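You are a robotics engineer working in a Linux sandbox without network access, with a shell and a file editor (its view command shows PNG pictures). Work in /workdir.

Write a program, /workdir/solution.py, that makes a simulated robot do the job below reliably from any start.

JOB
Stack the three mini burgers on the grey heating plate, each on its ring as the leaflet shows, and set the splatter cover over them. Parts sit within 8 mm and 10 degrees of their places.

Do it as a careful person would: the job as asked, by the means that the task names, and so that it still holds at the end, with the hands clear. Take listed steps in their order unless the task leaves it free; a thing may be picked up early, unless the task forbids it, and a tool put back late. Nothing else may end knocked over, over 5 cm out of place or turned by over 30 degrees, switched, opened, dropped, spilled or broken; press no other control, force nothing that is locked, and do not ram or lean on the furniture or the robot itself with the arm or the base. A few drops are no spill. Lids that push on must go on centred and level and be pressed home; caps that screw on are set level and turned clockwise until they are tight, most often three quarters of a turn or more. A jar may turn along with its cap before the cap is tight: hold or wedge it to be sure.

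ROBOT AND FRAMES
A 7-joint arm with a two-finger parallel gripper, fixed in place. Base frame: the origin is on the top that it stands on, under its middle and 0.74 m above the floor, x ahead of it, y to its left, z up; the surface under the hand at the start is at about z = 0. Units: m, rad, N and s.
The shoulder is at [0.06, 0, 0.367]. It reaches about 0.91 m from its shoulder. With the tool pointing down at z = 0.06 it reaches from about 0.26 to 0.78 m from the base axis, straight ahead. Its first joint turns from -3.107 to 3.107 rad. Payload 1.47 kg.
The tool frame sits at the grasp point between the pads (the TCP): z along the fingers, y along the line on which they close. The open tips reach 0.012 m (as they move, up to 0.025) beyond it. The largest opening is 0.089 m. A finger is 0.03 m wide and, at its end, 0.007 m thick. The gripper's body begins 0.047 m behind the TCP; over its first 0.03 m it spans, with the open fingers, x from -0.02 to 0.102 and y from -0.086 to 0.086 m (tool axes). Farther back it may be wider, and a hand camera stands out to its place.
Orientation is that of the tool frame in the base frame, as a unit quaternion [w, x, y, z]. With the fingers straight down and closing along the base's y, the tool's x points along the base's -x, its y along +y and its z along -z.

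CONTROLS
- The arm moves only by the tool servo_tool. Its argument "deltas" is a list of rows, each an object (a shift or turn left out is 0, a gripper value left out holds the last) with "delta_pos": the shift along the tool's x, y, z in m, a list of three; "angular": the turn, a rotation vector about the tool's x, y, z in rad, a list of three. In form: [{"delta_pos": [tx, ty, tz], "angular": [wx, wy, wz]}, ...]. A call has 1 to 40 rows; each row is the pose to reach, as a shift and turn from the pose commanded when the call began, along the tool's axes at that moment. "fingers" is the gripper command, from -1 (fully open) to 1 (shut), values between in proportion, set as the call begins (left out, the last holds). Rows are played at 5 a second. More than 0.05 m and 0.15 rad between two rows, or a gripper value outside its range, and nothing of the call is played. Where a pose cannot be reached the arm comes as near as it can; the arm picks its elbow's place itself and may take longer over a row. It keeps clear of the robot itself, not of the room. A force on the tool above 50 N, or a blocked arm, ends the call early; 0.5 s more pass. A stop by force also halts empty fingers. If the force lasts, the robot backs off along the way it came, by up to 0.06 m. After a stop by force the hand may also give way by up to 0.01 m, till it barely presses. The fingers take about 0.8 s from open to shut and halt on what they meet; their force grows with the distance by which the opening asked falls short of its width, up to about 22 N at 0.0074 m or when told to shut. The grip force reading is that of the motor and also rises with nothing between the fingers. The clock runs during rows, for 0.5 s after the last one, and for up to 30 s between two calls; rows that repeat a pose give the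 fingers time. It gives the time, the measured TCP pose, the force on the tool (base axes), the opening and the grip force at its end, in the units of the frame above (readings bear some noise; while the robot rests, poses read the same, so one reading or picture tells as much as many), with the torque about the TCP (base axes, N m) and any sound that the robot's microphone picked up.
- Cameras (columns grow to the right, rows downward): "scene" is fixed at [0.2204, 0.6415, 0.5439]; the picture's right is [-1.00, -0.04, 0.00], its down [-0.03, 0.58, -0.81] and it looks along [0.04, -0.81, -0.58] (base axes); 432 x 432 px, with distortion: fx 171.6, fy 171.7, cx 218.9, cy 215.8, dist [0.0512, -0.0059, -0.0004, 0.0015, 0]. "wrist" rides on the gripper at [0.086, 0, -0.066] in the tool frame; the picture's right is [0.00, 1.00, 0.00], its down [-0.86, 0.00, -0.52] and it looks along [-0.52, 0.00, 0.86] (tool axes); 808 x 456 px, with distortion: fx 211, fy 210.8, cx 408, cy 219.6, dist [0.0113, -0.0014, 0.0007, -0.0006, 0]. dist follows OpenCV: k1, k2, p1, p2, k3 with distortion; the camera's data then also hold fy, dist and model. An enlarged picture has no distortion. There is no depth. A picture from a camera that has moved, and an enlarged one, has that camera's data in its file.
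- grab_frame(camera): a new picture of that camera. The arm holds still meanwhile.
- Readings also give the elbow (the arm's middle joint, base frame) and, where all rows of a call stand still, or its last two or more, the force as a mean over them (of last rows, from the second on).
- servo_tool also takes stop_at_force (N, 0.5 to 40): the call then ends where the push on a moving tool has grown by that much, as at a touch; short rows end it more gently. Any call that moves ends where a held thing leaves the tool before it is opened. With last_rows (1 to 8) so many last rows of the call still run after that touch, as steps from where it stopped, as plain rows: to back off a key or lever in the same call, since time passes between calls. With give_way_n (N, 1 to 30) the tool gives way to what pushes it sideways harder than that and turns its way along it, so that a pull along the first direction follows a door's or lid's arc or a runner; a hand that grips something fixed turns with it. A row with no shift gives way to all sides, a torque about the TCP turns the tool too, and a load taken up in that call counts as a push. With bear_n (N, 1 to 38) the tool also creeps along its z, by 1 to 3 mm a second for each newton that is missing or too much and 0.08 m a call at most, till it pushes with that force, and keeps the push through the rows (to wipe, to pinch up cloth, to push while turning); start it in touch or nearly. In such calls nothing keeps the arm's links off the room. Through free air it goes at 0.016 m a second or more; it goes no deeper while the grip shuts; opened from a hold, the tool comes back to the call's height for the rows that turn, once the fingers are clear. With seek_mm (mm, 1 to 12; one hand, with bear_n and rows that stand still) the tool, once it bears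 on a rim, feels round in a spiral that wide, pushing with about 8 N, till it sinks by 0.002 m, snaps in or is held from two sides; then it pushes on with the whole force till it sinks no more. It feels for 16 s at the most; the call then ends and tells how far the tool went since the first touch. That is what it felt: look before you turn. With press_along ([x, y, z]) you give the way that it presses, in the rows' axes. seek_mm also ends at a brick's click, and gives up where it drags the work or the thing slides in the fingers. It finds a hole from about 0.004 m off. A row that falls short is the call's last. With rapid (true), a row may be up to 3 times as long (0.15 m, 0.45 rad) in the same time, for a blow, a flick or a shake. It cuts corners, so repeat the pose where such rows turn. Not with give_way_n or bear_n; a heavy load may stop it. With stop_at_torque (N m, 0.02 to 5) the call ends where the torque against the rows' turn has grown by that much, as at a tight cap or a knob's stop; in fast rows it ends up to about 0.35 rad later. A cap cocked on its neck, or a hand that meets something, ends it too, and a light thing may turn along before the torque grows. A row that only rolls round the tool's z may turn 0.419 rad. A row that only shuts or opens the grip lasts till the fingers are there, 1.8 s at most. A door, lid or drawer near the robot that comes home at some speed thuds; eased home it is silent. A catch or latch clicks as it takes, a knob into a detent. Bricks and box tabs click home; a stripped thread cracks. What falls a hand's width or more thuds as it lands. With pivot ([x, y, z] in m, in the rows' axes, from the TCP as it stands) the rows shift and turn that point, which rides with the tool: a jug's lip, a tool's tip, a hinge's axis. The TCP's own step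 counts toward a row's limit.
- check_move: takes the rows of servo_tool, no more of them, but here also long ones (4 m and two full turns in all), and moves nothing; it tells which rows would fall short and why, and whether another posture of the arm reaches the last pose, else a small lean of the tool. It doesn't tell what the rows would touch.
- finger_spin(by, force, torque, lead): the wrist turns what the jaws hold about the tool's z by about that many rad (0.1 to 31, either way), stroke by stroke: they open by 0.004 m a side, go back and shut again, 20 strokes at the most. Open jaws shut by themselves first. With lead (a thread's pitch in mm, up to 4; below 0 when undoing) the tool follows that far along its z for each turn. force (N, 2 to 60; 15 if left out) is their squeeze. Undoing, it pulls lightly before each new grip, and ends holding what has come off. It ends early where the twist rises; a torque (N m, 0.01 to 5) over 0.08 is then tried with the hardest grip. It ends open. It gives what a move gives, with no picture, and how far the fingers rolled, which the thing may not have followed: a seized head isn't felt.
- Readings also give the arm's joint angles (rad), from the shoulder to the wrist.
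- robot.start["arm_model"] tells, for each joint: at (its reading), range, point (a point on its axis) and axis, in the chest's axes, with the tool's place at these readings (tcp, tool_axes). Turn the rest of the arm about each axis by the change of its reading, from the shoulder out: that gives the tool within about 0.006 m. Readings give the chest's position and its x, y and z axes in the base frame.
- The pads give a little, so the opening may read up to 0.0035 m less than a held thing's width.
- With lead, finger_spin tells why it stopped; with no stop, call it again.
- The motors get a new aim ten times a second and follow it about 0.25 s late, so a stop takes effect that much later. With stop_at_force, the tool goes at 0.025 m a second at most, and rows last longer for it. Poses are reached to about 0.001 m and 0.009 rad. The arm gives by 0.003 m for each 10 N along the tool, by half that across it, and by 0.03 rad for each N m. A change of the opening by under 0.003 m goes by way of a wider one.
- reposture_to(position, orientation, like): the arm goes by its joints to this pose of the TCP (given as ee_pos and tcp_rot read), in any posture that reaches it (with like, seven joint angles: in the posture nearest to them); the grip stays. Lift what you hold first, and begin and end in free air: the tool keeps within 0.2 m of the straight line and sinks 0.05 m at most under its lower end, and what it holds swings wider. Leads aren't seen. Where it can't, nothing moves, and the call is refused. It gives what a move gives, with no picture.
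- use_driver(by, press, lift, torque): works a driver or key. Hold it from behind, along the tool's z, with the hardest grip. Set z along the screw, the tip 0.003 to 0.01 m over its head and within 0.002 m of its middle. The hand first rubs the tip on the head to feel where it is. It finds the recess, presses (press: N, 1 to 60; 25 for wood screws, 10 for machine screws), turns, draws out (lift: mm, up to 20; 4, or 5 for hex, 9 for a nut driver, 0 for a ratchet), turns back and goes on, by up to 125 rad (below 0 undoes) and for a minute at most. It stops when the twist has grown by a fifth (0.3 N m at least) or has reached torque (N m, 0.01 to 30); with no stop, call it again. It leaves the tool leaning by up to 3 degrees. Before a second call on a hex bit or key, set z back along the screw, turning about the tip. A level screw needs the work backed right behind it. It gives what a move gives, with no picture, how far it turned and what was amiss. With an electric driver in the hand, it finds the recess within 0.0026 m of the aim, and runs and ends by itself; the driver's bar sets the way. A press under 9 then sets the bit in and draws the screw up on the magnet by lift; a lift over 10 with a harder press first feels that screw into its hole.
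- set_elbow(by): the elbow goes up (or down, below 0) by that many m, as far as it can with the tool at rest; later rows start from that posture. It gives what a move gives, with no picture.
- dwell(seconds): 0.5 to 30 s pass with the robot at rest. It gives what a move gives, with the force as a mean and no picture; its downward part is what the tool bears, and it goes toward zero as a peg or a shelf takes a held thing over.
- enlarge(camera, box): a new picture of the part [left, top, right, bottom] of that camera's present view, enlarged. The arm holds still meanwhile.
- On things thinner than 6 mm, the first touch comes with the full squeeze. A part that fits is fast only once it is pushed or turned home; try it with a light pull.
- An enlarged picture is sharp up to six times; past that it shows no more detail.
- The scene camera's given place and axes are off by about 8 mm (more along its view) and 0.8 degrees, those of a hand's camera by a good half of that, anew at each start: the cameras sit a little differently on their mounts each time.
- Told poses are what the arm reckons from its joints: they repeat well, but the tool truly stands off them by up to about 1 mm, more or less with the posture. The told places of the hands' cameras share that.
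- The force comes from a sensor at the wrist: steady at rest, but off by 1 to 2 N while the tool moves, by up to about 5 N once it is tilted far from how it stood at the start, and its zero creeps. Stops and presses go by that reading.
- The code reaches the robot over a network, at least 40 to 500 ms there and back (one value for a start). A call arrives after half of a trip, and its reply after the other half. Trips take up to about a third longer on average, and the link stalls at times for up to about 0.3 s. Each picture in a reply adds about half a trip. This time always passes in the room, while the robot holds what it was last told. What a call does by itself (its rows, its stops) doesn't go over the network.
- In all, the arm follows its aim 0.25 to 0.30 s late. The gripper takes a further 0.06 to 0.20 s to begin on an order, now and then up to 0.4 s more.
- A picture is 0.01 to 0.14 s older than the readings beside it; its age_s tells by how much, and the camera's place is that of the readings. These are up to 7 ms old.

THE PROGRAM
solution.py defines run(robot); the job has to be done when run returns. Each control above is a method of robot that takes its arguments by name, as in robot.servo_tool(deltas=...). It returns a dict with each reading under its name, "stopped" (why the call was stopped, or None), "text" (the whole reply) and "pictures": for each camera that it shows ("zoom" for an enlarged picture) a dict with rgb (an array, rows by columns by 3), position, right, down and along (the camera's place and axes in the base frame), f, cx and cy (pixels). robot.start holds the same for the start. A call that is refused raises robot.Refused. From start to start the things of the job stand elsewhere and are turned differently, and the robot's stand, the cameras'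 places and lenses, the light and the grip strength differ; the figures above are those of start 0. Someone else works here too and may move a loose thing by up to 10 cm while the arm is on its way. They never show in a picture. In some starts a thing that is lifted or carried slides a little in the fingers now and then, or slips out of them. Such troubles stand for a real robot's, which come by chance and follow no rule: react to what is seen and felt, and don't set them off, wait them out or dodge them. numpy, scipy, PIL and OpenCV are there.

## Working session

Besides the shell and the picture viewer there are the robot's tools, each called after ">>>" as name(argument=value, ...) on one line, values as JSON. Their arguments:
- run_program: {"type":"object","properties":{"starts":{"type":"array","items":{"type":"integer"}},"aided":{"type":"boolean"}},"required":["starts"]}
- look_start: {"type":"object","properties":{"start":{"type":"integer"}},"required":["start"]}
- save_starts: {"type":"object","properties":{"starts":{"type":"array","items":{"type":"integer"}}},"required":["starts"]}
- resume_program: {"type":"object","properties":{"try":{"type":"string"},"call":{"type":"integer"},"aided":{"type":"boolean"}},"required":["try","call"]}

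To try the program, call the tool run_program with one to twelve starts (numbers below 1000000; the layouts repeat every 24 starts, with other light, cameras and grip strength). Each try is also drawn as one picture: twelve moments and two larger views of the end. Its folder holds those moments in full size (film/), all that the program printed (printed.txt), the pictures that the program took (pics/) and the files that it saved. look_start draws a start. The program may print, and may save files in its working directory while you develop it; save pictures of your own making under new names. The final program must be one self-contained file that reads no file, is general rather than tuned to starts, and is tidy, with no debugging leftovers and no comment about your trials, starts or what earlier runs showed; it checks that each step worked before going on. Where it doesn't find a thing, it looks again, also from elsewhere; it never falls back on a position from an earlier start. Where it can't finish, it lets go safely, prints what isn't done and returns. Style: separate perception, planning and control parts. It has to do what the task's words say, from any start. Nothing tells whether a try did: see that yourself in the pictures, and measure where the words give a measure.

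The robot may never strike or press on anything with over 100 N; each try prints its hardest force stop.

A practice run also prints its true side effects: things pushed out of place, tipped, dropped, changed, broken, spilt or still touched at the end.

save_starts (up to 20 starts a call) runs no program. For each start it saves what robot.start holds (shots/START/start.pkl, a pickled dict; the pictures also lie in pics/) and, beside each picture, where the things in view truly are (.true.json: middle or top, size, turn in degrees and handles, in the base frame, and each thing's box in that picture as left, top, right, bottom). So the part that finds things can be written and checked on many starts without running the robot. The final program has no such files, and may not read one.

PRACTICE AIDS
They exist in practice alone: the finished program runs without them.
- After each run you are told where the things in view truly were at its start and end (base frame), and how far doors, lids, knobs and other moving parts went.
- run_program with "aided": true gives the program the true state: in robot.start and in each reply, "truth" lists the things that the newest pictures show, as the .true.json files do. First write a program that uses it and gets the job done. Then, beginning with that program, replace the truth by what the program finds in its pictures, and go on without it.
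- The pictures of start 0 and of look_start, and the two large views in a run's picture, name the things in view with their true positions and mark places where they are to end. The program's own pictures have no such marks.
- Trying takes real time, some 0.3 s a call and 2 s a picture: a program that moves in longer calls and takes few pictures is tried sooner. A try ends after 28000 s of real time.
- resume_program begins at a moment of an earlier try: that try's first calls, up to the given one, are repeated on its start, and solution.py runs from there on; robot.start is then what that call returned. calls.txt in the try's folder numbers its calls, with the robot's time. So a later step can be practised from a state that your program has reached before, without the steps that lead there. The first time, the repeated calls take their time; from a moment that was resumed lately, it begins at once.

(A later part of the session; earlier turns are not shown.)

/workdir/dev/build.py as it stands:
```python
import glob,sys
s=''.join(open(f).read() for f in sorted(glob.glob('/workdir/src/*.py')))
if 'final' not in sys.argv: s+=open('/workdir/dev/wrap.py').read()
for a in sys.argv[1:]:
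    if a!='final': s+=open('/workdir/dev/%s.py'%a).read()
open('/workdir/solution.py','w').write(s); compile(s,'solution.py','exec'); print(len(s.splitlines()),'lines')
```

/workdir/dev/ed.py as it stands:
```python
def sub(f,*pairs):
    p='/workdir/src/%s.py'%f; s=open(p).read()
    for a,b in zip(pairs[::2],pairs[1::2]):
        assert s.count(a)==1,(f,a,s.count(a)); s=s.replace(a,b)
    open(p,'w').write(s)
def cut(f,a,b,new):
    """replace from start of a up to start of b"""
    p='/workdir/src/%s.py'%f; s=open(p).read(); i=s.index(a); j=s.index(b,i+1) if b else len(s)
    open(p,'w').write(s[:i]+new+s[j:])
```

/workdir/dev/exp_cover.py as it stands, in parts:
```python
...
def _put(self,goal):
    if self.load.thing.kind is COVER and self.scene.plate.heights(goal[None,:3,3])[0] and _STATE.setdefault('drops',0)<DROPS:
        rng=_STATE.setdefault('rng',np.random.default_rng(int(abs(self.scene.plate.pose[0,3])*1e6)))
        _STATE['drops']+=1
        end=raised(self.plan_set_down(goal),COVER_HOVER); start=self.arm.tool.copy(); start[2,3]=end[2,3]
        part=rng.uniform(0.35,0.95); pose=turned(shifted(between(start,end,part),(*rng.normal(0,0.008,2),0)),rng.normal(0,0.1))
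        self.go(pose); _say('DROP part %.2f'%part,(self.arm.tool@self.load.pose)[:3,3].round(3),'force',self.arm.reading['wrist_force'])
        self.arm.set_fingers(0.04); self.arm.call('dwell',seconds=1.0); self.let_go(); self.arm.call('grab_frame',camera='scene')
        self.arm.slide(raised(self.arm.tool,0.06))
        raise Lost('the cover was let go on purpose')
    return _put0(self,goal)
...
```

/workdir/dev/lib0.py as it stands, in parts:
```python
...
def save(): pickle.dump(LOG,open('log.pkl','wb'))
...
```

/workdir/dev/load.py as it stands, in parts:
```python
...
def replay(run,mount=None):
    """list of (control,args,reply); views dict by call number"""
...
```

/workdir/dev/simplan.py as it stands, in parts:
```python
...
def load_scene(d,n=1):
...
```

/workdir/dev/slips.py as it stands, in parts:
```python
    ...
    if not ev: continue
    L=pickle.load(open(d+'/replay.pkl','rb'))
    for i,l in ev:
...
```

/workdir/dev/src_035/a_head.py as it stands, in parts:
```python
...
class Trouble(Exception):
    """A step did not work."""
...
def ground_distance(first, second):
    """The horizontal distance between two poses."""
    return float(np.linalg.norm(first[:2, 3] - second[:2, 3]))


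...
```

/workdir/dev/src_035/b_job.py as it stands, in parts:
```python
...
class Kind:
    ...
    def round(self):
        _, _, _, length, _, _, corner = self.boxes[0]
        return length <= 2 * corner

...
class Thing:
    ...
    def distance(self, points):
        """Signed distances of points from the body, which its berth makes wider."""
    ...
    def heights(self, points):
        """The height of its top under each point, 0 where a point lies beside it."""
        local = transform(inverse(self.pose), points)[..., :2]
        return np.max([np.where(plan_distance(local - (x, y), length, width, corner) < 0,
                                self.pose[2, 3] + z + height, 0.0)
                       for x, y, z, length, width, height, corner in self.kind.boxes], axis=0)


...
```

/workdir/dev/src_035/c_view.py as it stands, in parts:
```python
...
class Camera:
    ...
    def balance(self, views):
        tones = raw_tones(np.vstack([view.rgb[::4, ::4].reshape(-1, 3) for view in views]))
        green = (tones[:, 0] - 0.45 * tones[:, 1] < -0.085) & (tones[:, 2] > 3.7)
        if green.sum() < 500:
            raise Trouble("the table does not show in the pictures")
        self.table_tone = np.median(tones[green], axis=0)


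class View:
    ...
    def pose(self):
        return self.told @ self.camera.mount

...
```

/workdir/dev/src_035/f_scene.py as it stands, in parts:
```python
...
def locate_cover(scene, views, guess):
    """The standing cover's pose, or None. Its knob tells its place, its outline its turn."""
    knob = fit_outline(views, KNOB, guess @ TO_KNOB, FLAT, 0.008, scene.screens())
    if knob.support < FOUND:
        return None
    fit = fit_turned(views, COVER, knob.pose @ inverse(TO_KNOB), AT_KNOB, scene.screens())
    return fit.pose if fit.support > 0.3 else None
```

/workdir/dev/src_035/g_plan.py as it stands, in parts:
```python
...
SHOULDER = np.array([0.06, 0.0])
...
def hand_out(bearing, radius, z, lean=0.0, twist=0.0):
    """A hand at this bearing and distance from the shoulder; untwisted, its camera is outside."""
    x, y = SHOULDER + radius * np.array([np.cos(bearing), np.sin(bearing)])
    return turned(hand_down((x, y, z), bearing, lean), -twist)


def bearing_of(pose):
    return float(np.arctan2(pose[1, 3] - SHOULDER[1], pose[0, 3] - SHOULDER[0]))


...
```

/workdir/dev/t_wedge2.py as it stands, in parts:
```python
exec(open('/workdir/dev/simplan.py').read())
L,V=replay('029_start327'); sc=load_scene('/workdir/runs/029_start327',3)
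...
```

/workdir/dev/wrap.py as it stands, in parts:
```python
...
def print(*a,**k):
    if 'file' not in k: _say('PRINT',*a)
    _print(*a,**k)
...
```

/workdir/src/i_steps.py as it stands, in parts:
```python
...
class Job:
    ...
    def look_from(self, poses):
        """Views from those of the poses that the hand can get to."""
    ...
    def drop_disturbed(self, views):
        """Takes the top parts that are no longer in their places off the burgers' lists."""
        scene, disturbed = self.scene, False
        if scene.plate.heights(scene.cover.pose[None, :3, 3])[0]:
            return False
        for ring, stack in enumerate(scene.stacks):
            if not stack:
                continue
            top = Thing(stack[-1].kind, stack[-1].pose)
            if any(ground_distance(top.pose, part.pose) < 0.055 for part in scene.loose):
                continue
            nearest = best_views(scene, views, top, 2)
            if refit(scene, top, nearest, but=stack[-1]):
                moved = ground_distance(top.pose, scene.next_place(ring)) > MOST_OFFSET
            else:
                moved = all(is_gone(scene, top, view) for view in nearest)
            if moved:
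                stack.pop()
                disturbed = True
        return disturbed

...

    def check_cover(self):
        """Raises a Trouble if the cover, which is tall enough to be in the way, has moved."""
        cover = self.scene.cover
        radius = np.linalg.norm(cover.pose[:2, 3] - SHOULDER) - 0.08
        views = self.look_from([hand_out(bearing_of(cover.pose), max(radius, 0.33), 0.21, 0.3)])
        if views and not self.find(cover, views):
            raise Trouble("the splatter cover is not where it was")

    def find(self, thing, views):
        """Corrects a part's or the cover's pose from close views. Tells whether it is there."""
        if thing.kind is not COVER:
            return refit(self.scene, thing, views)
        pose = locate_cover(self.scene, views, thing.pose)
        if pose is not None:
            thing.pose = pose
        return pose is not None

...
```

>>> run_program(starts=[353,354,355,356,357,358,359,360], aided=true)

```text
start 353: the program ran to its end; ended at 673 s after 404 calls; force stops 0; side effects: none; picture: runs/036_start353/film.png
truly, at the start (base frame, m): heating plate middle [0.294, -0.207, 0.007], turned -84.0 degrees; mini bun base middle [0.163, -0.018, 0.017], turned -100.0 degrees; mini patty middle [0.118, -0.501, 0.006], turned -105.0 degrees; cheddar square middle [0.414, -0.608, 0.02], turned -90.0 degrees; tomato slice middle [0.322, -0.437, 0.015], turned -91.0 degrees; mini bun top middle [0.422, 0.192, 0.012], turned 143.0 degrees; mini bun base middle [0.259, 0.014, 0.018], turned 73.0 degrees; mini patty middle [0.081, -0.25, 0.006], turned -179.0 degrees; cheddar square middle [0.414, -0.52, 0.02], turned -90.0 degrees; mini patty middle [0.165, -0.275, 0.006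], turned 12.0 degrees; mini bun top middle [0.246, 0.093, 0.022], turned -99.0 degrees; mini bun base middle [0.297, 0.304, 0.008], turned -65.0 degrees; chicken fillet middle [0.217, -0.517, 0.018], turned 90.0 degrees; onion ring middle [0.142, -0.606, 0.006], turned 167.0 degrees; cheddar square middle [0.414, -0.432, 0.02], turned -90.0 degrees; mini bun top middle [0.474, 0.027, 0.012], turned 177.0 degrees
truly, at the end (base frame, m): heating plate middle [0.294, -0.207, 0.007], turned -84.0 degrees; mini bun base middle [0.296, -0.209, 0.014], turned -168.0 degrees; mini patty middle [0.293, -0.206, 0.044], turned -38.0 degrees; cheddar square middle [0.304, -0.293, 0.051], turned -83.0 degrees; tomato slice middle [0.286, -0.122, 0.042], turned -72.0 degrees; mini bun top middle [0.303, -0.293, 0.065], turned 73.0 degrees; mini bun base middle [0.285, -0.122, 0.014], turned 63.0 degrees; mini patty middle [0.284, -0.121, 0.028], turned -127.0 degrees; cheddar square middle [0.285, -0.122, 0.036], turned 6.0 degrees; mini patty middle [0.293, -0.207, 0.028], turned 6.0 degrees; mini bun top middle [0.286, -0.123, 0.059], turned -139.0 degrees; mini bun base middle [0.304, -0.293, 0.014], turned -164.0 degrees; chicken fillet middle [0.304, -0.292, 0.029], turned 112.0 degrees; onion ring middle [0.302, -0.291, 0.043], turned -157.0 degrees; cheddar square middle [0.295, -0.207, 0.036], turned -85.0 degrees; mini bun top middle [0.295, -0.207, 0.062], turned 93.0 degrees
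Trouble: the cover was let go on purpose.
Trouble: the splatter cover is not where it was.
Trouble: the splatter cover is not in sight.
Trouble: the splatter cover is not in sight.
Not done: the cover is not in its place.

start 354: the program ran to its end; ended at 994 s after 610 calls; force stops 0; side effects: none; picture: runs/036_start354/film.png
truly, at the start (base frame, m): heating plate middle [0.249, 0.136, 0.007], turned -97.0 degrees; mini bun base middle [0.41, 0.641, 0.008], turned 17.0 degrees; mini patty middle [0.326, -0.204, 0.016], turned -123.0 degrees; cheddar square middle [0.414, -0.258, 0.02], turned -90.0 degrees; tomato slice middle [0.225, 0.029, 0.011], turned 61.0 degrees; mini bun top middle [0.265, 0.384, 0.022], turned -10.0 degrees; mini bun base middle [0.284, 0.199, 0.016], turned 33.0 degrees; mini patty middle [0.135, -0.192, 0.006], turned -70.0 degrees; cheddar square middle [0.414, -0.17, 0.02], turned -90.0 degrees; mini patty middle [0.368, -0.371, 0.006], turned 90.0 degrees; mini bun top middle [0.439, 0.398, 0.012], turned -157.0 degrees; mini bun base middle [0.427, 0.538, 0.008], turned 8.0 degrees; chicken fillet middle [0.217, -0.183, 0.018], turned -171.0 degrees; onion ring middle [0.641, -0.132, 0.006], turned 23.0 degrees; cheddar square middle [0.414, -0.082, 0.02], turned -90.0 degrees; mini bun top middle [0.241, 0.489, 0.022], turned -78.0 degrees
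truly, at the end (base frame, m): heating plate middle [0.249, 0.136, 0.007], turned -97.0 degrees; mini bun base middle [0.24, 0.051, 0.014], turned -5.0 degrees; mini patty middle [0.257, 0.222, 0.028], turned -26.0 degrees; cheddar square middle [0.239, 0.05, 0.051], turned -93.0 degrees; tomato slice middle [0.255, 0.224, 0.042], turned 66.0 degrees; mini bun top middle [0.258, 0.221, 0.059], turned -11.0 degrees; mini bun base middle [0.257, 0.223, 0.014], turned 99.0 degrees; mini patty middle [0.249, 0.137, 0.028], turned 58.0 degrees; cheddar square middle [0.258, 0.222, 0.036], turned -9.0 degrees; mini patty middle [0.25, 0.136, 0.044], turned -172.0 degrees; mini bun top middle [0.207, 0.092, 0.029], turned 127.0 degrees; mini bun base middle [0.25, 0.136, 0.014], turned -15.0 degrees; chicken fillet middle [0.239, 0.051, 0.029], turned -72.0 degrees; onion ring middle [0.24, 0.05, 0.043], turned -13.0 degrees; cheddar square middle [0.25, 0.137, 0.036], turned -9.0 degrees; mini bun top middle [0.25, 0.137, 0.062], turned -99.0 degrees
Trouble: the onion ring is not in the hand.
Trouble: the onion ring is not where it was.
Trouble: the bun top is not in the hand.
Trouble: the cover was let go on purpose.
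Trouble: a burger has been disturbed.
Trouble: the splatter cover is not where it was.
Trouble: the splatter cover is not where it was.
Trouble: no part for the next step can be found or gripped.
Trouble: no part for the next step can be found or gripped.
Trouble: no part for the next step can be found or gripped.
Not done: burger 3 lacks bun top.
Not done: the cover is not in its place.

start 355: the program ran to its end; ended at 633 s after 433 calls; force stops 0; side effects: none; picture: runs/036_start355/film.png
truly, at the start (base frame, m): heating plate middle [0.293, -0.142, 0.007], turned -91.0 degrees; mini bun base middle [0.289, -0.093, 0.014], turned 3.0 degrees; mini patty middle [0.592, -0.55, 0.006], turned 66.0 degrees; cheddar square middle [0.414, -0.558, 0.02], turned -90.0 degrees; tomato slice middle [0.311, -0.241, 0.011], turned 97.0 degrees; mini bun top middle [0.282, 0.166, 0.022], turned -144.0 degrees; mini bun base middle [0.357, 0.218, 0.018], turned -88.0 degrees; mini patty middle [0.044, -0.375, 0.006], turned 159.0 degrees; cheddar square middle [0.414, -0.47, 0.02], turned -90.0 degrees; mini patty middle [0.276, -0.693, 0.006], turned -52.0 degrees; mini bun top middle [0.435, 0.068, 0.012], turned -49.0 degrees; mini bun base middle [0.269, 0.067, 0.018], turned 120.0 degrees; chicken fillet middle [0.242, -0.348, 0.018], turned 59.0 degrees; onion ring middle [0.29, -0.444, 0.016], turned 46.0 degrees; cheddar square middle [0.414, -0.382, 0.02], turned -90.0 degrees; mini bun top middle [0.285, 0.318, 0.022], turned -59.0 degrees
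truly, at the end (base frame, m): heating plate middle [0.293, -0.142, 0.007], turned -91.0 degrees; mini bun base middle [0.294, -0.056, 0.014], turned 32.0 degrees; mini patty middle [0.293, -0.056, 0.028], turned 65.0 degrees; cheddar square middle [0.287, -0.229, 0.051], turned -4.0 degrees; tomato slice middle [0.295, -0.057, 0.042], turned 68.0 degrees; mini bun top middle [0.293, -0.142, 0.062], turned 155.0 degrees; mini bun base middle [0.291, -0.23, 0.014], turned -165.0 degrees; mini patty middle [0.292, -0.142, 0.028], turned -142.0 degrees; cheddar square middle [0.294, -0.057, 0.036], turned 2.0 degrees; mini patty middle [0.293, -0.143, 0.044], turned 81.0 degrees; mini bun top middle [0.242, -0.049, 0.029], turned -125.0 degrees; mini bun base middle [0.292, -0.144, 0.014], turned 29.0 degrees; chicken fillet middle [0.29, -0.228, 0.029], turned 59.0 degrees; onion ring middle [0.289, -0.228, 0.043], turned 89.0 degrees; cheddar square middle [0.293, -0.142, 0.036], turned -1.0 degrees; mini bun top middle [0.289, -0.23, 0.065], turned 150.0 degrees
Trouble: the cover was let go on purpose.
Trouble: a burger has been disturbed.
Trouble: the splatter cover is not in sight.
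Trouble: the splatter cover is not in sight.
Not done: burger 2 lacks bun top.
Not done: burger 3 lacks bun top.
Not done: the cover is not in its place.

start 356: the program ran to its end; ended at 793 s after 478 calls; force stops 0; side effects: none; picture: runs/036_start356/film.png
truly, at the start (base frame, m): heating plate middle [0.285, 0.257, 0.007], turned -91.0 degrees; mini bun base middle [0.294, 0.349, 0.014], turned 51.0 degrees; mini patty middle [0.203, -0.137, 0.016], turned 105.0 degrees; cheddar square middle [0.414, -0.158, 0.02], turned -90.0 degrees; tomato slice middle [0.293, -0.063, 0.015], turned 62.0 degrees; mini bun top middle [0.238, 0.603, 0.022], turned 53.0 degrees; mini bun base middle [0.223, 0.461, 0.018], turned -95.0 degrees; mini patty middle [0.123, -0.225, 0.006], turned -74.0 degrees; cheddar square middle [0.414, -0.07, 0.02], turned -90.0 degrees; mini patty middle [0.243, 0.05, 0.016], turned -22.0 degrees; mini bun top middle [0.46, 0.544, 0.012], turned 92.0 degrees; mini bun base middle [0.257, 0.782, 0.008], turned -148.0 degrees; chicken fillet middle [0.13, 0.272, 0.008], turned 153.0 degrees; onion ring middle [0.332, -0.186, 0.016], turned 39.0 degrees; cheddar square middle [0.414, 0.018, 0.02], turned -90.0 degrees; mini bun top middle [0.538, 0.649, 0.012], turned -164.0 degrees
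truly, at the end (base frame, m): heating plate middle [0.285, 0.257, 0.007], turned -91.0 degrees; mini bun base middle [0.287, 0.344, 0.014], turned 95.0 degrees; mini patty middle [0.286, 0.344, 0.028], turned -135.0 degrees; cheddar square middle [0.284, 0.172, 0.051], turned 0.0 degrees; tomato slice middle [0.287, 0.343, 0.042], turned 137.0 degrees; mini bun top middle [0.286, 0.343, 0.059], turned 44.0 degrees; mini bun base middle [0.285, 0.256, 0.014], turned -125.0 degrees; mini patty middle [0.28, 0.258, 0.044], turned 65.0 degrees; cheddar square middle [0.286, 0.345, 0.036], turned 88.0 degrees; mini patty middle [0.285, 0.258, 0.028], turned 23.0 degrees; mini bun top middle [0.234, 0.25, 0.041], turned 91.0 degrees; mini bun base middle [0.284, 0.169, 0.014], turned -134.0 degrees; chicken fillet middle [0.283, 0.171, 0.029], turned 152.0 degrees; onion ring middle [0.283, 0.172, 0.043], turned 113.0 degrees; cheddar square middle [0.285, 0.258, 0.036], turned -92.0 degrees; mini bun top middle [0.231, 0.177, 0.04], turned -100.0 degrees
Trouble: the cover was let go on purpose.
Trouble: the splatter cover is not where it was.
Trouble: the splatter cover is not where it was.
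Trouble: the bun top is not where it was.
Trouble: the bun top is not where it was.
Trouble: the bun top is not where it was.
Not done: burger 2 lacks bun top.
Not done: burger 3 lacks bun top.
Not done: the cover is not in its place.

start 357: the program ran to its end; ended at 844 s after 484 calls; force stops 0; side effects: none; picture: runs/036_start357/film.png
truly, at the start (base frame, m): heating plate middle [0.273, -0.15, 0.007], turned -90.0 degrees; mini bun base middle [0.309, 0.366, 0.008], turned 173.0 degrees; mini patty middle [0.083, -0.401, 0.006], turned 50.0 degrees; cheddar square middle [0.414, -0.558, 0.02], turned -90.0 degrees; tomato slice middle [0.1, -0.209, 0.005], turned -35.0 degrees; mini bun top middle [0.251, -0.054, 0.02], turned -144.0 degrees; mini bun base middle [0.202, 0.225, 0.018], turned -55.0 degrees; mini patty middle [0.268, -0.437, 0.016], turned 5.0 degrees; cheddar square middle [0.414, -0.47, 0.02], turned -90.0 degrees; mini patty middle [0.511, -0.472, 0.006], turned 125.0 degrees; mini bun top middle [0.321, 0.122, 0.022], turned 6.0 degrees; mini bun base middle [0.481, 0.099, 0.008], turned -84.0 degrees; chicken fillet middle [0.262, -0.199, 0.014], turned 145.0 degrees; onion ring middle [0.276, -0.358, 0.016], turned 24.0 degrees; cheddar square middle [0.414, -0.382, 0.02], turned -90.0 degrees; mini bun top middle [0.467, 0.194, 0.012], turned 117.0 degrees
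truly, at the end (base frame, m): heating plate middle [0.273, -0.15, 0.007], turned -90.0 degrees; mini bun base middle [0.273, -0.236, 0.014], turned 73.0 degrees; mini patty middle [0.273, -0.064, 0.028], turned 125.0 degrees; cheddar square middle [0.273, -0.236, 0.051], turned -90.0 degrees; tomato slice middle [0.277, -0.065, 0.042], turned 25.0 degrees; mini bun top middle [0.273, -0.236, 0.065], turned -158.0 degrees; mini bun base middle [0.274, -0.15, 0.014], turned -130.0 degrees; mini patty middle [0.272, -0.15, 0.028], turned 34.0 degrees; cheddar square middle [0.274, -0.065, 0.036], turned 0.0 degrees; mini patty middle [0.273, -0.15, 0.044], turned 124.0 degrees; mini bun top middle [0.273, -0.065, 0.059], turned -100.0 degrees; mini bun base middle [0.274, -0.064, 0.014], turned -130.0 degrees; chicken fillet middle [0.273, -0.236, 0.029], turned 111.0 degrees; onion ring middle [0.273, -0.236, 0.043], turned 24.0 degrees; cheddar square middle [0.273, -0.149, 0.036], turned 2.0 degrees; mini bun top middle [0.273, -0.152, 0.062], turned 27.0 degrees
Trouble: the chicken fillet is not in the hand.
Trouble: nothing can be cleared away without a new look at the table.
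Trouble: the patty is not in the hand.
Trouble: the cover was let go on purpose.
Trouble: the splatter cover is not where it was.
Trouble: there is no way to grip the splatter cover.
Trouble: there is no way to grip the splatter cover.
Not done: the cover is not in its place.

start 358: the program ran to its end; ended at 792 s after 433 calls; force stops 0; side effects: none; picture: runs/036_start358/film.png
truly, at the start (base frame, m): heating plate middle [0.288, 0.156, 0.007], turned -85.0 degrees; mini bun base middle [0.16, 0.065, 0.008], turned 107.0 degrees; mini patty middle [0.2, -0.037, 0.016], turned -118.0 degrees; cheddar square middle [0.414, -0.258, 0.02], turned -90.0 degrees; tomato slice middle [0.551, -0.105, 0.005], turned -95.0 degrees; mini bun top middle [0.3, 0.268, 0.02], turned -113.0 degrees; mini bun base middle [0.147, 0.648, 0.018], turned 91.0 degrees; mini patty middle [0.057, -0.263, 0.006], turned -101.0 degrees; cheddar square middle [0.414, -0.17, 0.02], turned -90.0 degrees; mini patty middle [0.139, -0.352, 0.006], turned -170.0 degrees; mini bun top middle [0.141, 0.43, 0.022], turned -132.0 degrees; mini bun base middle [0.414, 0.539, 0.008], turned 37.0 degrees; chicken fillet middle [0.236, -0.199, 0.018], turned -13.0 degrees; onion ring middle [0.331, -0.089, 0.016], turned 161.0 degrees; cheddar square middle [0.414, -0.082, 0.02], turned -90.0 degrees; mini bun top middle [0.288, 0.42, 0.018], turned 70.0 degrees
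truly, at the end (base frame, m): heating plate middle [0.288, 0.156, 0.007], turned -85.0 degrees; mini bun base middle [0.273, 0.067, 0.014], turned 161.0 degrees; mini patty middle [0.287, 0.154, 0.028], turned -67.0 degrees; cheddar square middle [0.287, 0.067, 0.051], turned 5.0 degrees; tomato slice middle [0.28, 0.241, 0.042], turned -13.0 degrees; mini bun top middle [0.271, 0.241, 0.059], turned -1.0 degrees; mini bun base middle [0.289, 0.154, 0.014], turned 21.0 degrees; cheddar square middle [0.281, 0.241, 0.036], turned 98.0 degrees; mini patty middle [0.287, 0.154, 0.044], turned -60.0 degrees; mini bun top middle [0.283, 0.067, 0.065], turned 140.0 degrees; chicken fillet middle [0.287, 0.066, 0.029], turned 51.0 degrees; onion ring middle [0.286, 0.066, 0.043], turned -151.0 degrees; cheddar square middle [0.288, 0.155, 0.036], turned 4.0 degrees; mini bun top middle [0.287, 0.154, 0.062], turned 105.0 degrees; splatter cover middle [0.446, 0.125, 0.048], turned -91.0 degrees; leaflet middle [0.635, 0.222, 0.133], turned -94.0 degrees
Trouble: the cover was let go on purpose.
Trouble: there is no way to grip the splatter cover.
Trouble: the splatter cover is not in sight.
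Trouble: the splatter cover is not in sight.
Not done: the cover is not in its place.

start 359: the program ran to its end; ended at 733 s after 420 calls; force stops 0; side effects: none; picture: runs/036_start359/film.png
truly, at the start (base frame, m): heating plate middle [0.238, 0.155, 0.007], turned -98.0 degrees; mini bun base middle [0.262, 0.187, 0.014], turned -160.0 degrees; mini patty middle [0.115, -0.32, 0.006], turned 99.0 degrees; cheddar square middle [0.414, -0.258, 0.02], turned -90.0 degrees; tomato slice middle [0.33, -0.228, 0.015], turned 149.0 degrees; mini bun top middle [0.295, 0.635, 0.018], turned 129.0 degrees; mini bun base middle [0.42, 0.46, 0.008], turned -65.0 degrees; mini patty middle [0.297, -0.362, 0.006], turned 129.0 degrees; cheddar square middle [0.414, -0.17, 0.02], turned -90.0 degrees; mini patty middle [0.208, -0.099, 0.016], turned -122.0 degrees; mini bun top middle [0.48, 0.365, 0.012], turned 147.0 degrees; mini bun base middle [0.16, 0.425, 0.018], turned 32.0 degrees; chicken fillet middle [0.314, -0.059, 0.018], turned 44.0 degrees; onion ring middle [0.493, -0.225, 0.006], turned -1.0 degrees; cheddar square middle [0.414, -0.082, 0.02], turned -90.0 degrees; mini bun top middle [0.15, 0.583, 0.022], turned -76.0 degrees
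truly, at the end (base frame, m): heating plate middle [0.238, 0.155, 0.007], turned -98.0 degrees; mini bun base middle [0.239, 0.156, 0.014], turned -109.0 degrees; mini patty middle [0.247, 0.24, 0.028], turned -133.0 degrees; cheddar square middle [0.228, 0.071, 0.051], turned 84.0 degrees; tomato slice middle [0.247, 0.241, 0.042], turned -70.0 degrees; mini bun top middle [0.227, 0.069, 0.065], turned 125.0 degrees; mini bun base middle [0.231, 0.071, 0.014], turned -72.0 degrees; mini patty middle [0.239, 0.155, 0.044], turned -134.0 degrees; cheddar square middle [0.248, 0.24, 0.036], turned 83.0 degrees; mini patty middle [0.239, 0.156, 0.028], turned -25.0 degrees; mini bun top middle [0.248, 0.242, 0.059], turned 171.0 degrees; mini bun base middle [0.247, 0.241, 0.014], turned -4.0 degrees; chicken fillet middle [0.228, 0.069, 0.029], turned 98.0 degrees; onion ring middle [0.228, 0.069, 0.043], turned 53.0 degrees; cheddar square middle [0.238, 0.155, 0.036], turned 85.0 degrees; mini bun top middle [0.239, 0.155, 0.062], turned -113.0 degrees
Trouble: the cover was let go on purpose.
Trouble: there is no way to grip the splatter cover.
Trouble: there is no way to grip the splatter cover.
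Trouble: there is no way to grip the splatter cover.
Not done: the cover is not in its place.

start 360: the program ran to its end; ended at 702 s after 431 calls; force stops 0; side effects: none; picture: runs/036_start360/film.png
truly, at the start (base frame, m): heating plate middle [0.273, -0.2, 0.007], turned -90.0 degrees; mini bun base middle [0.201, 0.058, 0.018], turned -53.0 degrees; mini patty middle [0.234, -0.513, 0.016], turned -97.0 degrees; cheddar square middle [0.414, -0.608, 0.02], turned -90.0 degrees; tomato slice middle [0.435, -0.699, 0.005], turned -73.0 degrees; mini bun top middle [0.406, 0.161, 0.017], turned 80.0 degrees; mini bun base middle [0.524, 0.268, 0.008], turned 62.0 degrees; mini patty middle [0.558, -0.449, 0.006], turned 68.0 degrees; cheddar square middle [0.414, -0.52, 0.02], turned -90.0 degrees; mini patty middle [0.276, -0.401, 0.016], turned -161.0 degrees; mini bun top middle [0.433, 0.026, 0.012], turned 93.0 degrees; mini bun base middle [0.185, 0.306, 0.015], turned 153.0 degrees; chicken fillet middle [0.178, -0.3, 0.008], turned -145.0 degrees; onion ring middle [0.32, -0.683, 0.006], turned -179.0 degrees; cheddar square middle [0.414, -0.432, 0.02], turned -90.0 degrees; mini bun top middle [0.292, 0.02, 0.02], turned 167.0 degrees
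truly, at the end (base frame, m): heating plate middle [0.273, -0.2, 0.007], turned -90.0 degrees; mini bun base middle [0.273, -0.115, 0.014], turned -130.0 degrees; mini patty middle [0.272, -0.114, 0.028], turned -24.0 degrees; cheddar square middle [0.267, -0.288, 0.051], turned -90.0 degrees; tomato slice middle [0.273, -0.115, 0.042], turned 17.0 degrees; mini bun top middle [0.264, -0.288, 0.065], turned 65.0 degrees; mini bun base middle [0.268, -0.287, 0.014], turned -27.0 degrees; mini patty middle [0.272, -0.199, 0.044], turned 41.0 degrees; cheddar square middle [0.273, -0.114, 0.036], turned -3.0 degrees; mini patty middle [0.273, -0.201, 0.028], turned -116.0 degrees; mini bun top middle [0.272, -0.2, 0.062], turned 32.0 degrees; mini bun base middle [0.273, -0.2, 0.014], turned 123.0 degrees; chicken fillet middle [0.268, -0.287, 0.029], turned 154.0 degrees; onion ring middle [0.266, -0.286, 0.043], turned -150.0 degrees; cheddar square middle [0.273, -0.201, 0.036], turned 0.0 degrees; mini bun top middle [0.273, -0.114, 0.059], turned 61.0 degrees
Trouble: the patty is not in the hand.
Trouble: the cover was let go on purpose.
Trouble: there is no way to grip the splatter cover.
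Trouble: the splatter cover is not in sight.
Trouble: the splatter cover is not in sight.
Not done: the cover is not in its place.
```

```bash
cd /workdir; grep -h "DROP" runs/036_start*/dev.txt; cat > /tmp/t10.py <<'E'
exec(open('/workdir/dev/simplan.py').read())
from PIL import Image
rows=[]
for d in sorted(glob.glob('/workdir/runs/036_start*')):
    L=pickle.load(open(d+'/replay.pkl','rb')); sc=load_scene(d,1)
    fr=[i for i,(n,k,r) in enumerate(L) if n=='grab_frame' and k['camera']=='wrist']
    z=[r for n,k,r in L if n=='enlarge'][-1]
    a=cv2.resize(cv2.imdecode(z['pictures']['zoom']['rgb'],1),(250,250))
    w=[cv2.resize(cv2.imdecode(L[i][2]['pictures']['wrist']['rgb'],1),(443,250)) for i in (fr[-4],fr[-3])]
    im=np.hstack([a]+w); cv2.putText(im,d[-3:],(5,20),0,.7,(255,255,0),2); rows.append(im)
Image.fromarray(np.vstack(rows[:4])).save('/tmp/a.png'); Image.fromarray(np.vstack(rows[4:])).save('/tmp/b.png')
E
python /tmp/t10.py
```

```text
 563.8 DROP part 0.43 [ 0.386 -0.192  0.096] force [0.3, -0.3, -0.7]
 688.4 DROP part 0.52 [0.321 0.146 0.096] force [0.1, 0.6, -2.0]
 543.3 DROP part 0.57 [ 0.359 -0.147  0.096] force [0.4, -0.2, -1.3]
 529.1 DROP part 0.95 [0.291 0.249 0.096] force [0.0, 0.7, -1.3]
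 673.3 DROP part 0.55 [ 0.352 -0.151  0.095] force [0.6, 0.0, -2.2]
 650.4 DROP part 0.59 [0.347 0.161 0.096] force [0.5, 0.6, -0.7]
 545.8 DROP part 0.88 [0.255 0.152 0.096] force [0.0, -0.1, -2.1]
 575.2 DROP part 0.72 [ 0.326 -0.199  0.096] force [0.4, 0.2, -1.7]
```

View /tmp/a.png

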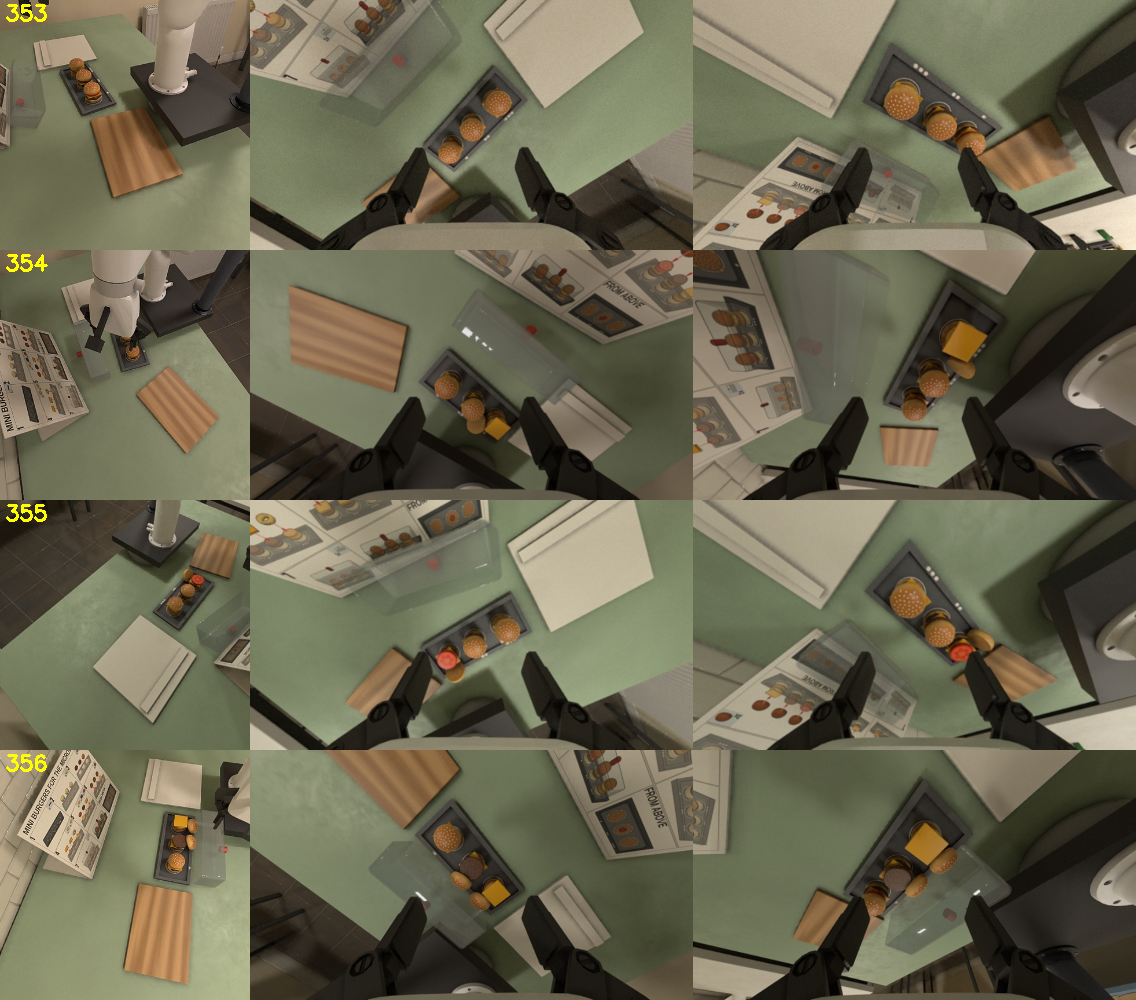

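View /tmp/b.png

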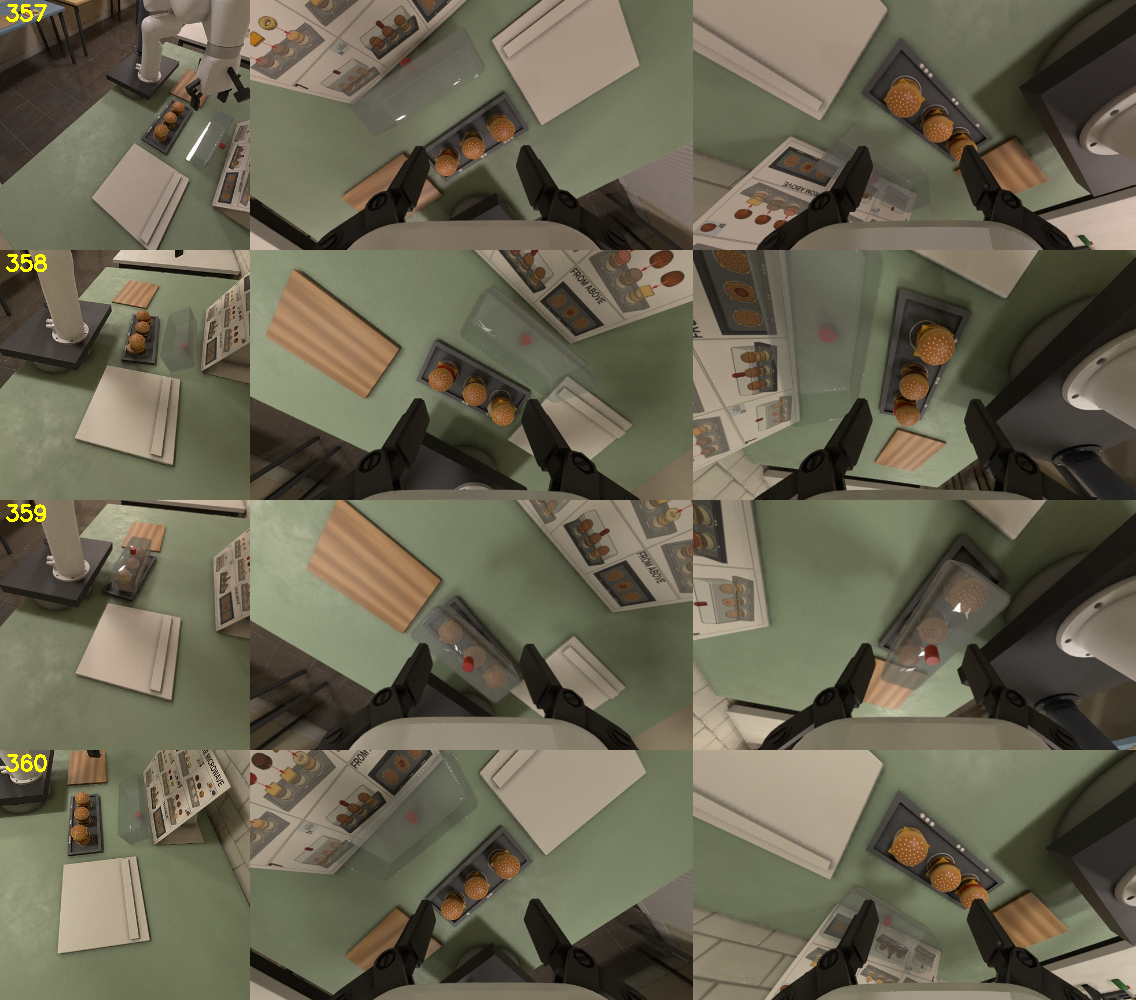

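```bash
cd /workdir && python - <<'E'
exec(open('dev/ed.py').read())
sub('i_steps','''        if scene.plate.heights(scene.cover.pose[None, :3, 3])[0]:
            return False
        for ring, stack in enumerate(scene.stacks):
            if not stack:
                continue
''','''        for ring, stack in enumerate(scene.stacks):
            if not stack or scene.cover.distance(stack[-1].pose[None, :3, 3])[0] < 0.03:
                continue
''')
import re,glob,numpy as np
for d in sorted(glob.glob('runs/036_start*')):
    T=open(d+'/dev.txt').read(); T=T[:T.index('DROP')]
    m=re.findall(r'find splatter cover 1 (\w+) at \[(.*?)\] tilt (\d+) sup\w* \[?([\d.]+)',T)
    P=np.array([[float(x) for x in a[1].split()] for a in m]); S=np.array([float(a[3]) for a in m])
    print(d[-3:],len(m),[a[0] for a in m].count('False'),'spread',(np.ptp(P,axis=0)*1000).round(1),'sup',S.min(),np.median(S))
E
sed -n 1,200p src/a_head.py | head -60
```

```text
353 16 0 spread [1.2 1.2 1.7] sup 0.79 0.815
354 17 0 spread [0.9 1.6 1.5] sup 0.59 0.62
355 17 0 spread [0.8 3.1 3.2] sup 0.53 0.85
356 16 0 spread [1.4 2.6 2.2] sup 0.72 0.79
357 17 0 spread [0.6 1.3 2.4] sup 0.72 0.76
358 17 0 spread [0.9 1.4 2.8] sup 0.74 0.78
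359 16 0 spread [1.3 1.1 3.2] sup 0.72 0.84
360 16 0 spread [0.7 1.  1.6] sup 0.66 0.76
"""Stacks three mini burgers on the heating plate and sets the splatter cover over them.

The file has five parts: the job's data, perception, planning, control and the
job's steps. Poses are 4 x 4 matrices in the base frame. A thing's own frame
has its origin in the middle of its underside and z up. Units: m, rad, N.
"""
import itertools
from collections import Counter
from contextlib import suppress
from dataclasses import dataclass
from functools import cached_property, lru_cache

import cv2
import numpy as np
from scipy.optimize import least_squares
from scipy.spatial.transform import Rotation


class Trouble(Exception):
    """A step did not work."""


class Lost(Trouble):
    """A thing has got away, but should lie near where it was last known."""


class Refusal(Trouble):
    """The robot did not take an order."""


class Bump(Trouble):
    """The arm has run into something."""


# =============================================================================
# Geometry
# =============================================================================

def make_pose(position=(0, 0, 0), turn=(0, 0, 0)):
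    """The pose with this position and rotation vector."""
    pose = np.eye(4)
    pose[:3, :3] = cv2.Rodrigues(np.array(turn, float))[0]
    pose[:3, 3] = position
    return pose


def level_pose(x, y, z, yaw=0.0):
    return make_pose((x, y, z), (0, 0, yaw))


def shifted(pose, shift):
    """The pose moved by a shift along the base's axes."""
    return make_pose(shift) @ pose


def turned(pose, yaw):
    """The pose turned about its own z."""
    return pose @ level_pose(0, 0, 0, yaw)
```

```bash
cd /workdir && python - <<'E'
exec(open('dev/ed.py').read())
cut('i_steps','    def check_cover(self):','    def find(self, thing, views):','''    def check_cover(self):
        """Raises a Trouble if the cover, which is tall enough to be in the way, has moved."""
        place = self.scene.cover.pose
        radius = max(np.linalg.norm(place[:2, 3] - SHOULDER) - 0.08, 0.33)
        for view in self.look_from([hand_out(bearing_of(place), radius, 0.21, 0.3)]):
            pose = locate_cover(self.scene, [view], place)
            if pose is None or ground_distance(pose, place) > 0.008:
                raise Trouble("the splatter cover has been moved")

''')
E
awk 'length>100' src/*.py; python dev/build.py
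```

```text
2222 lines
```

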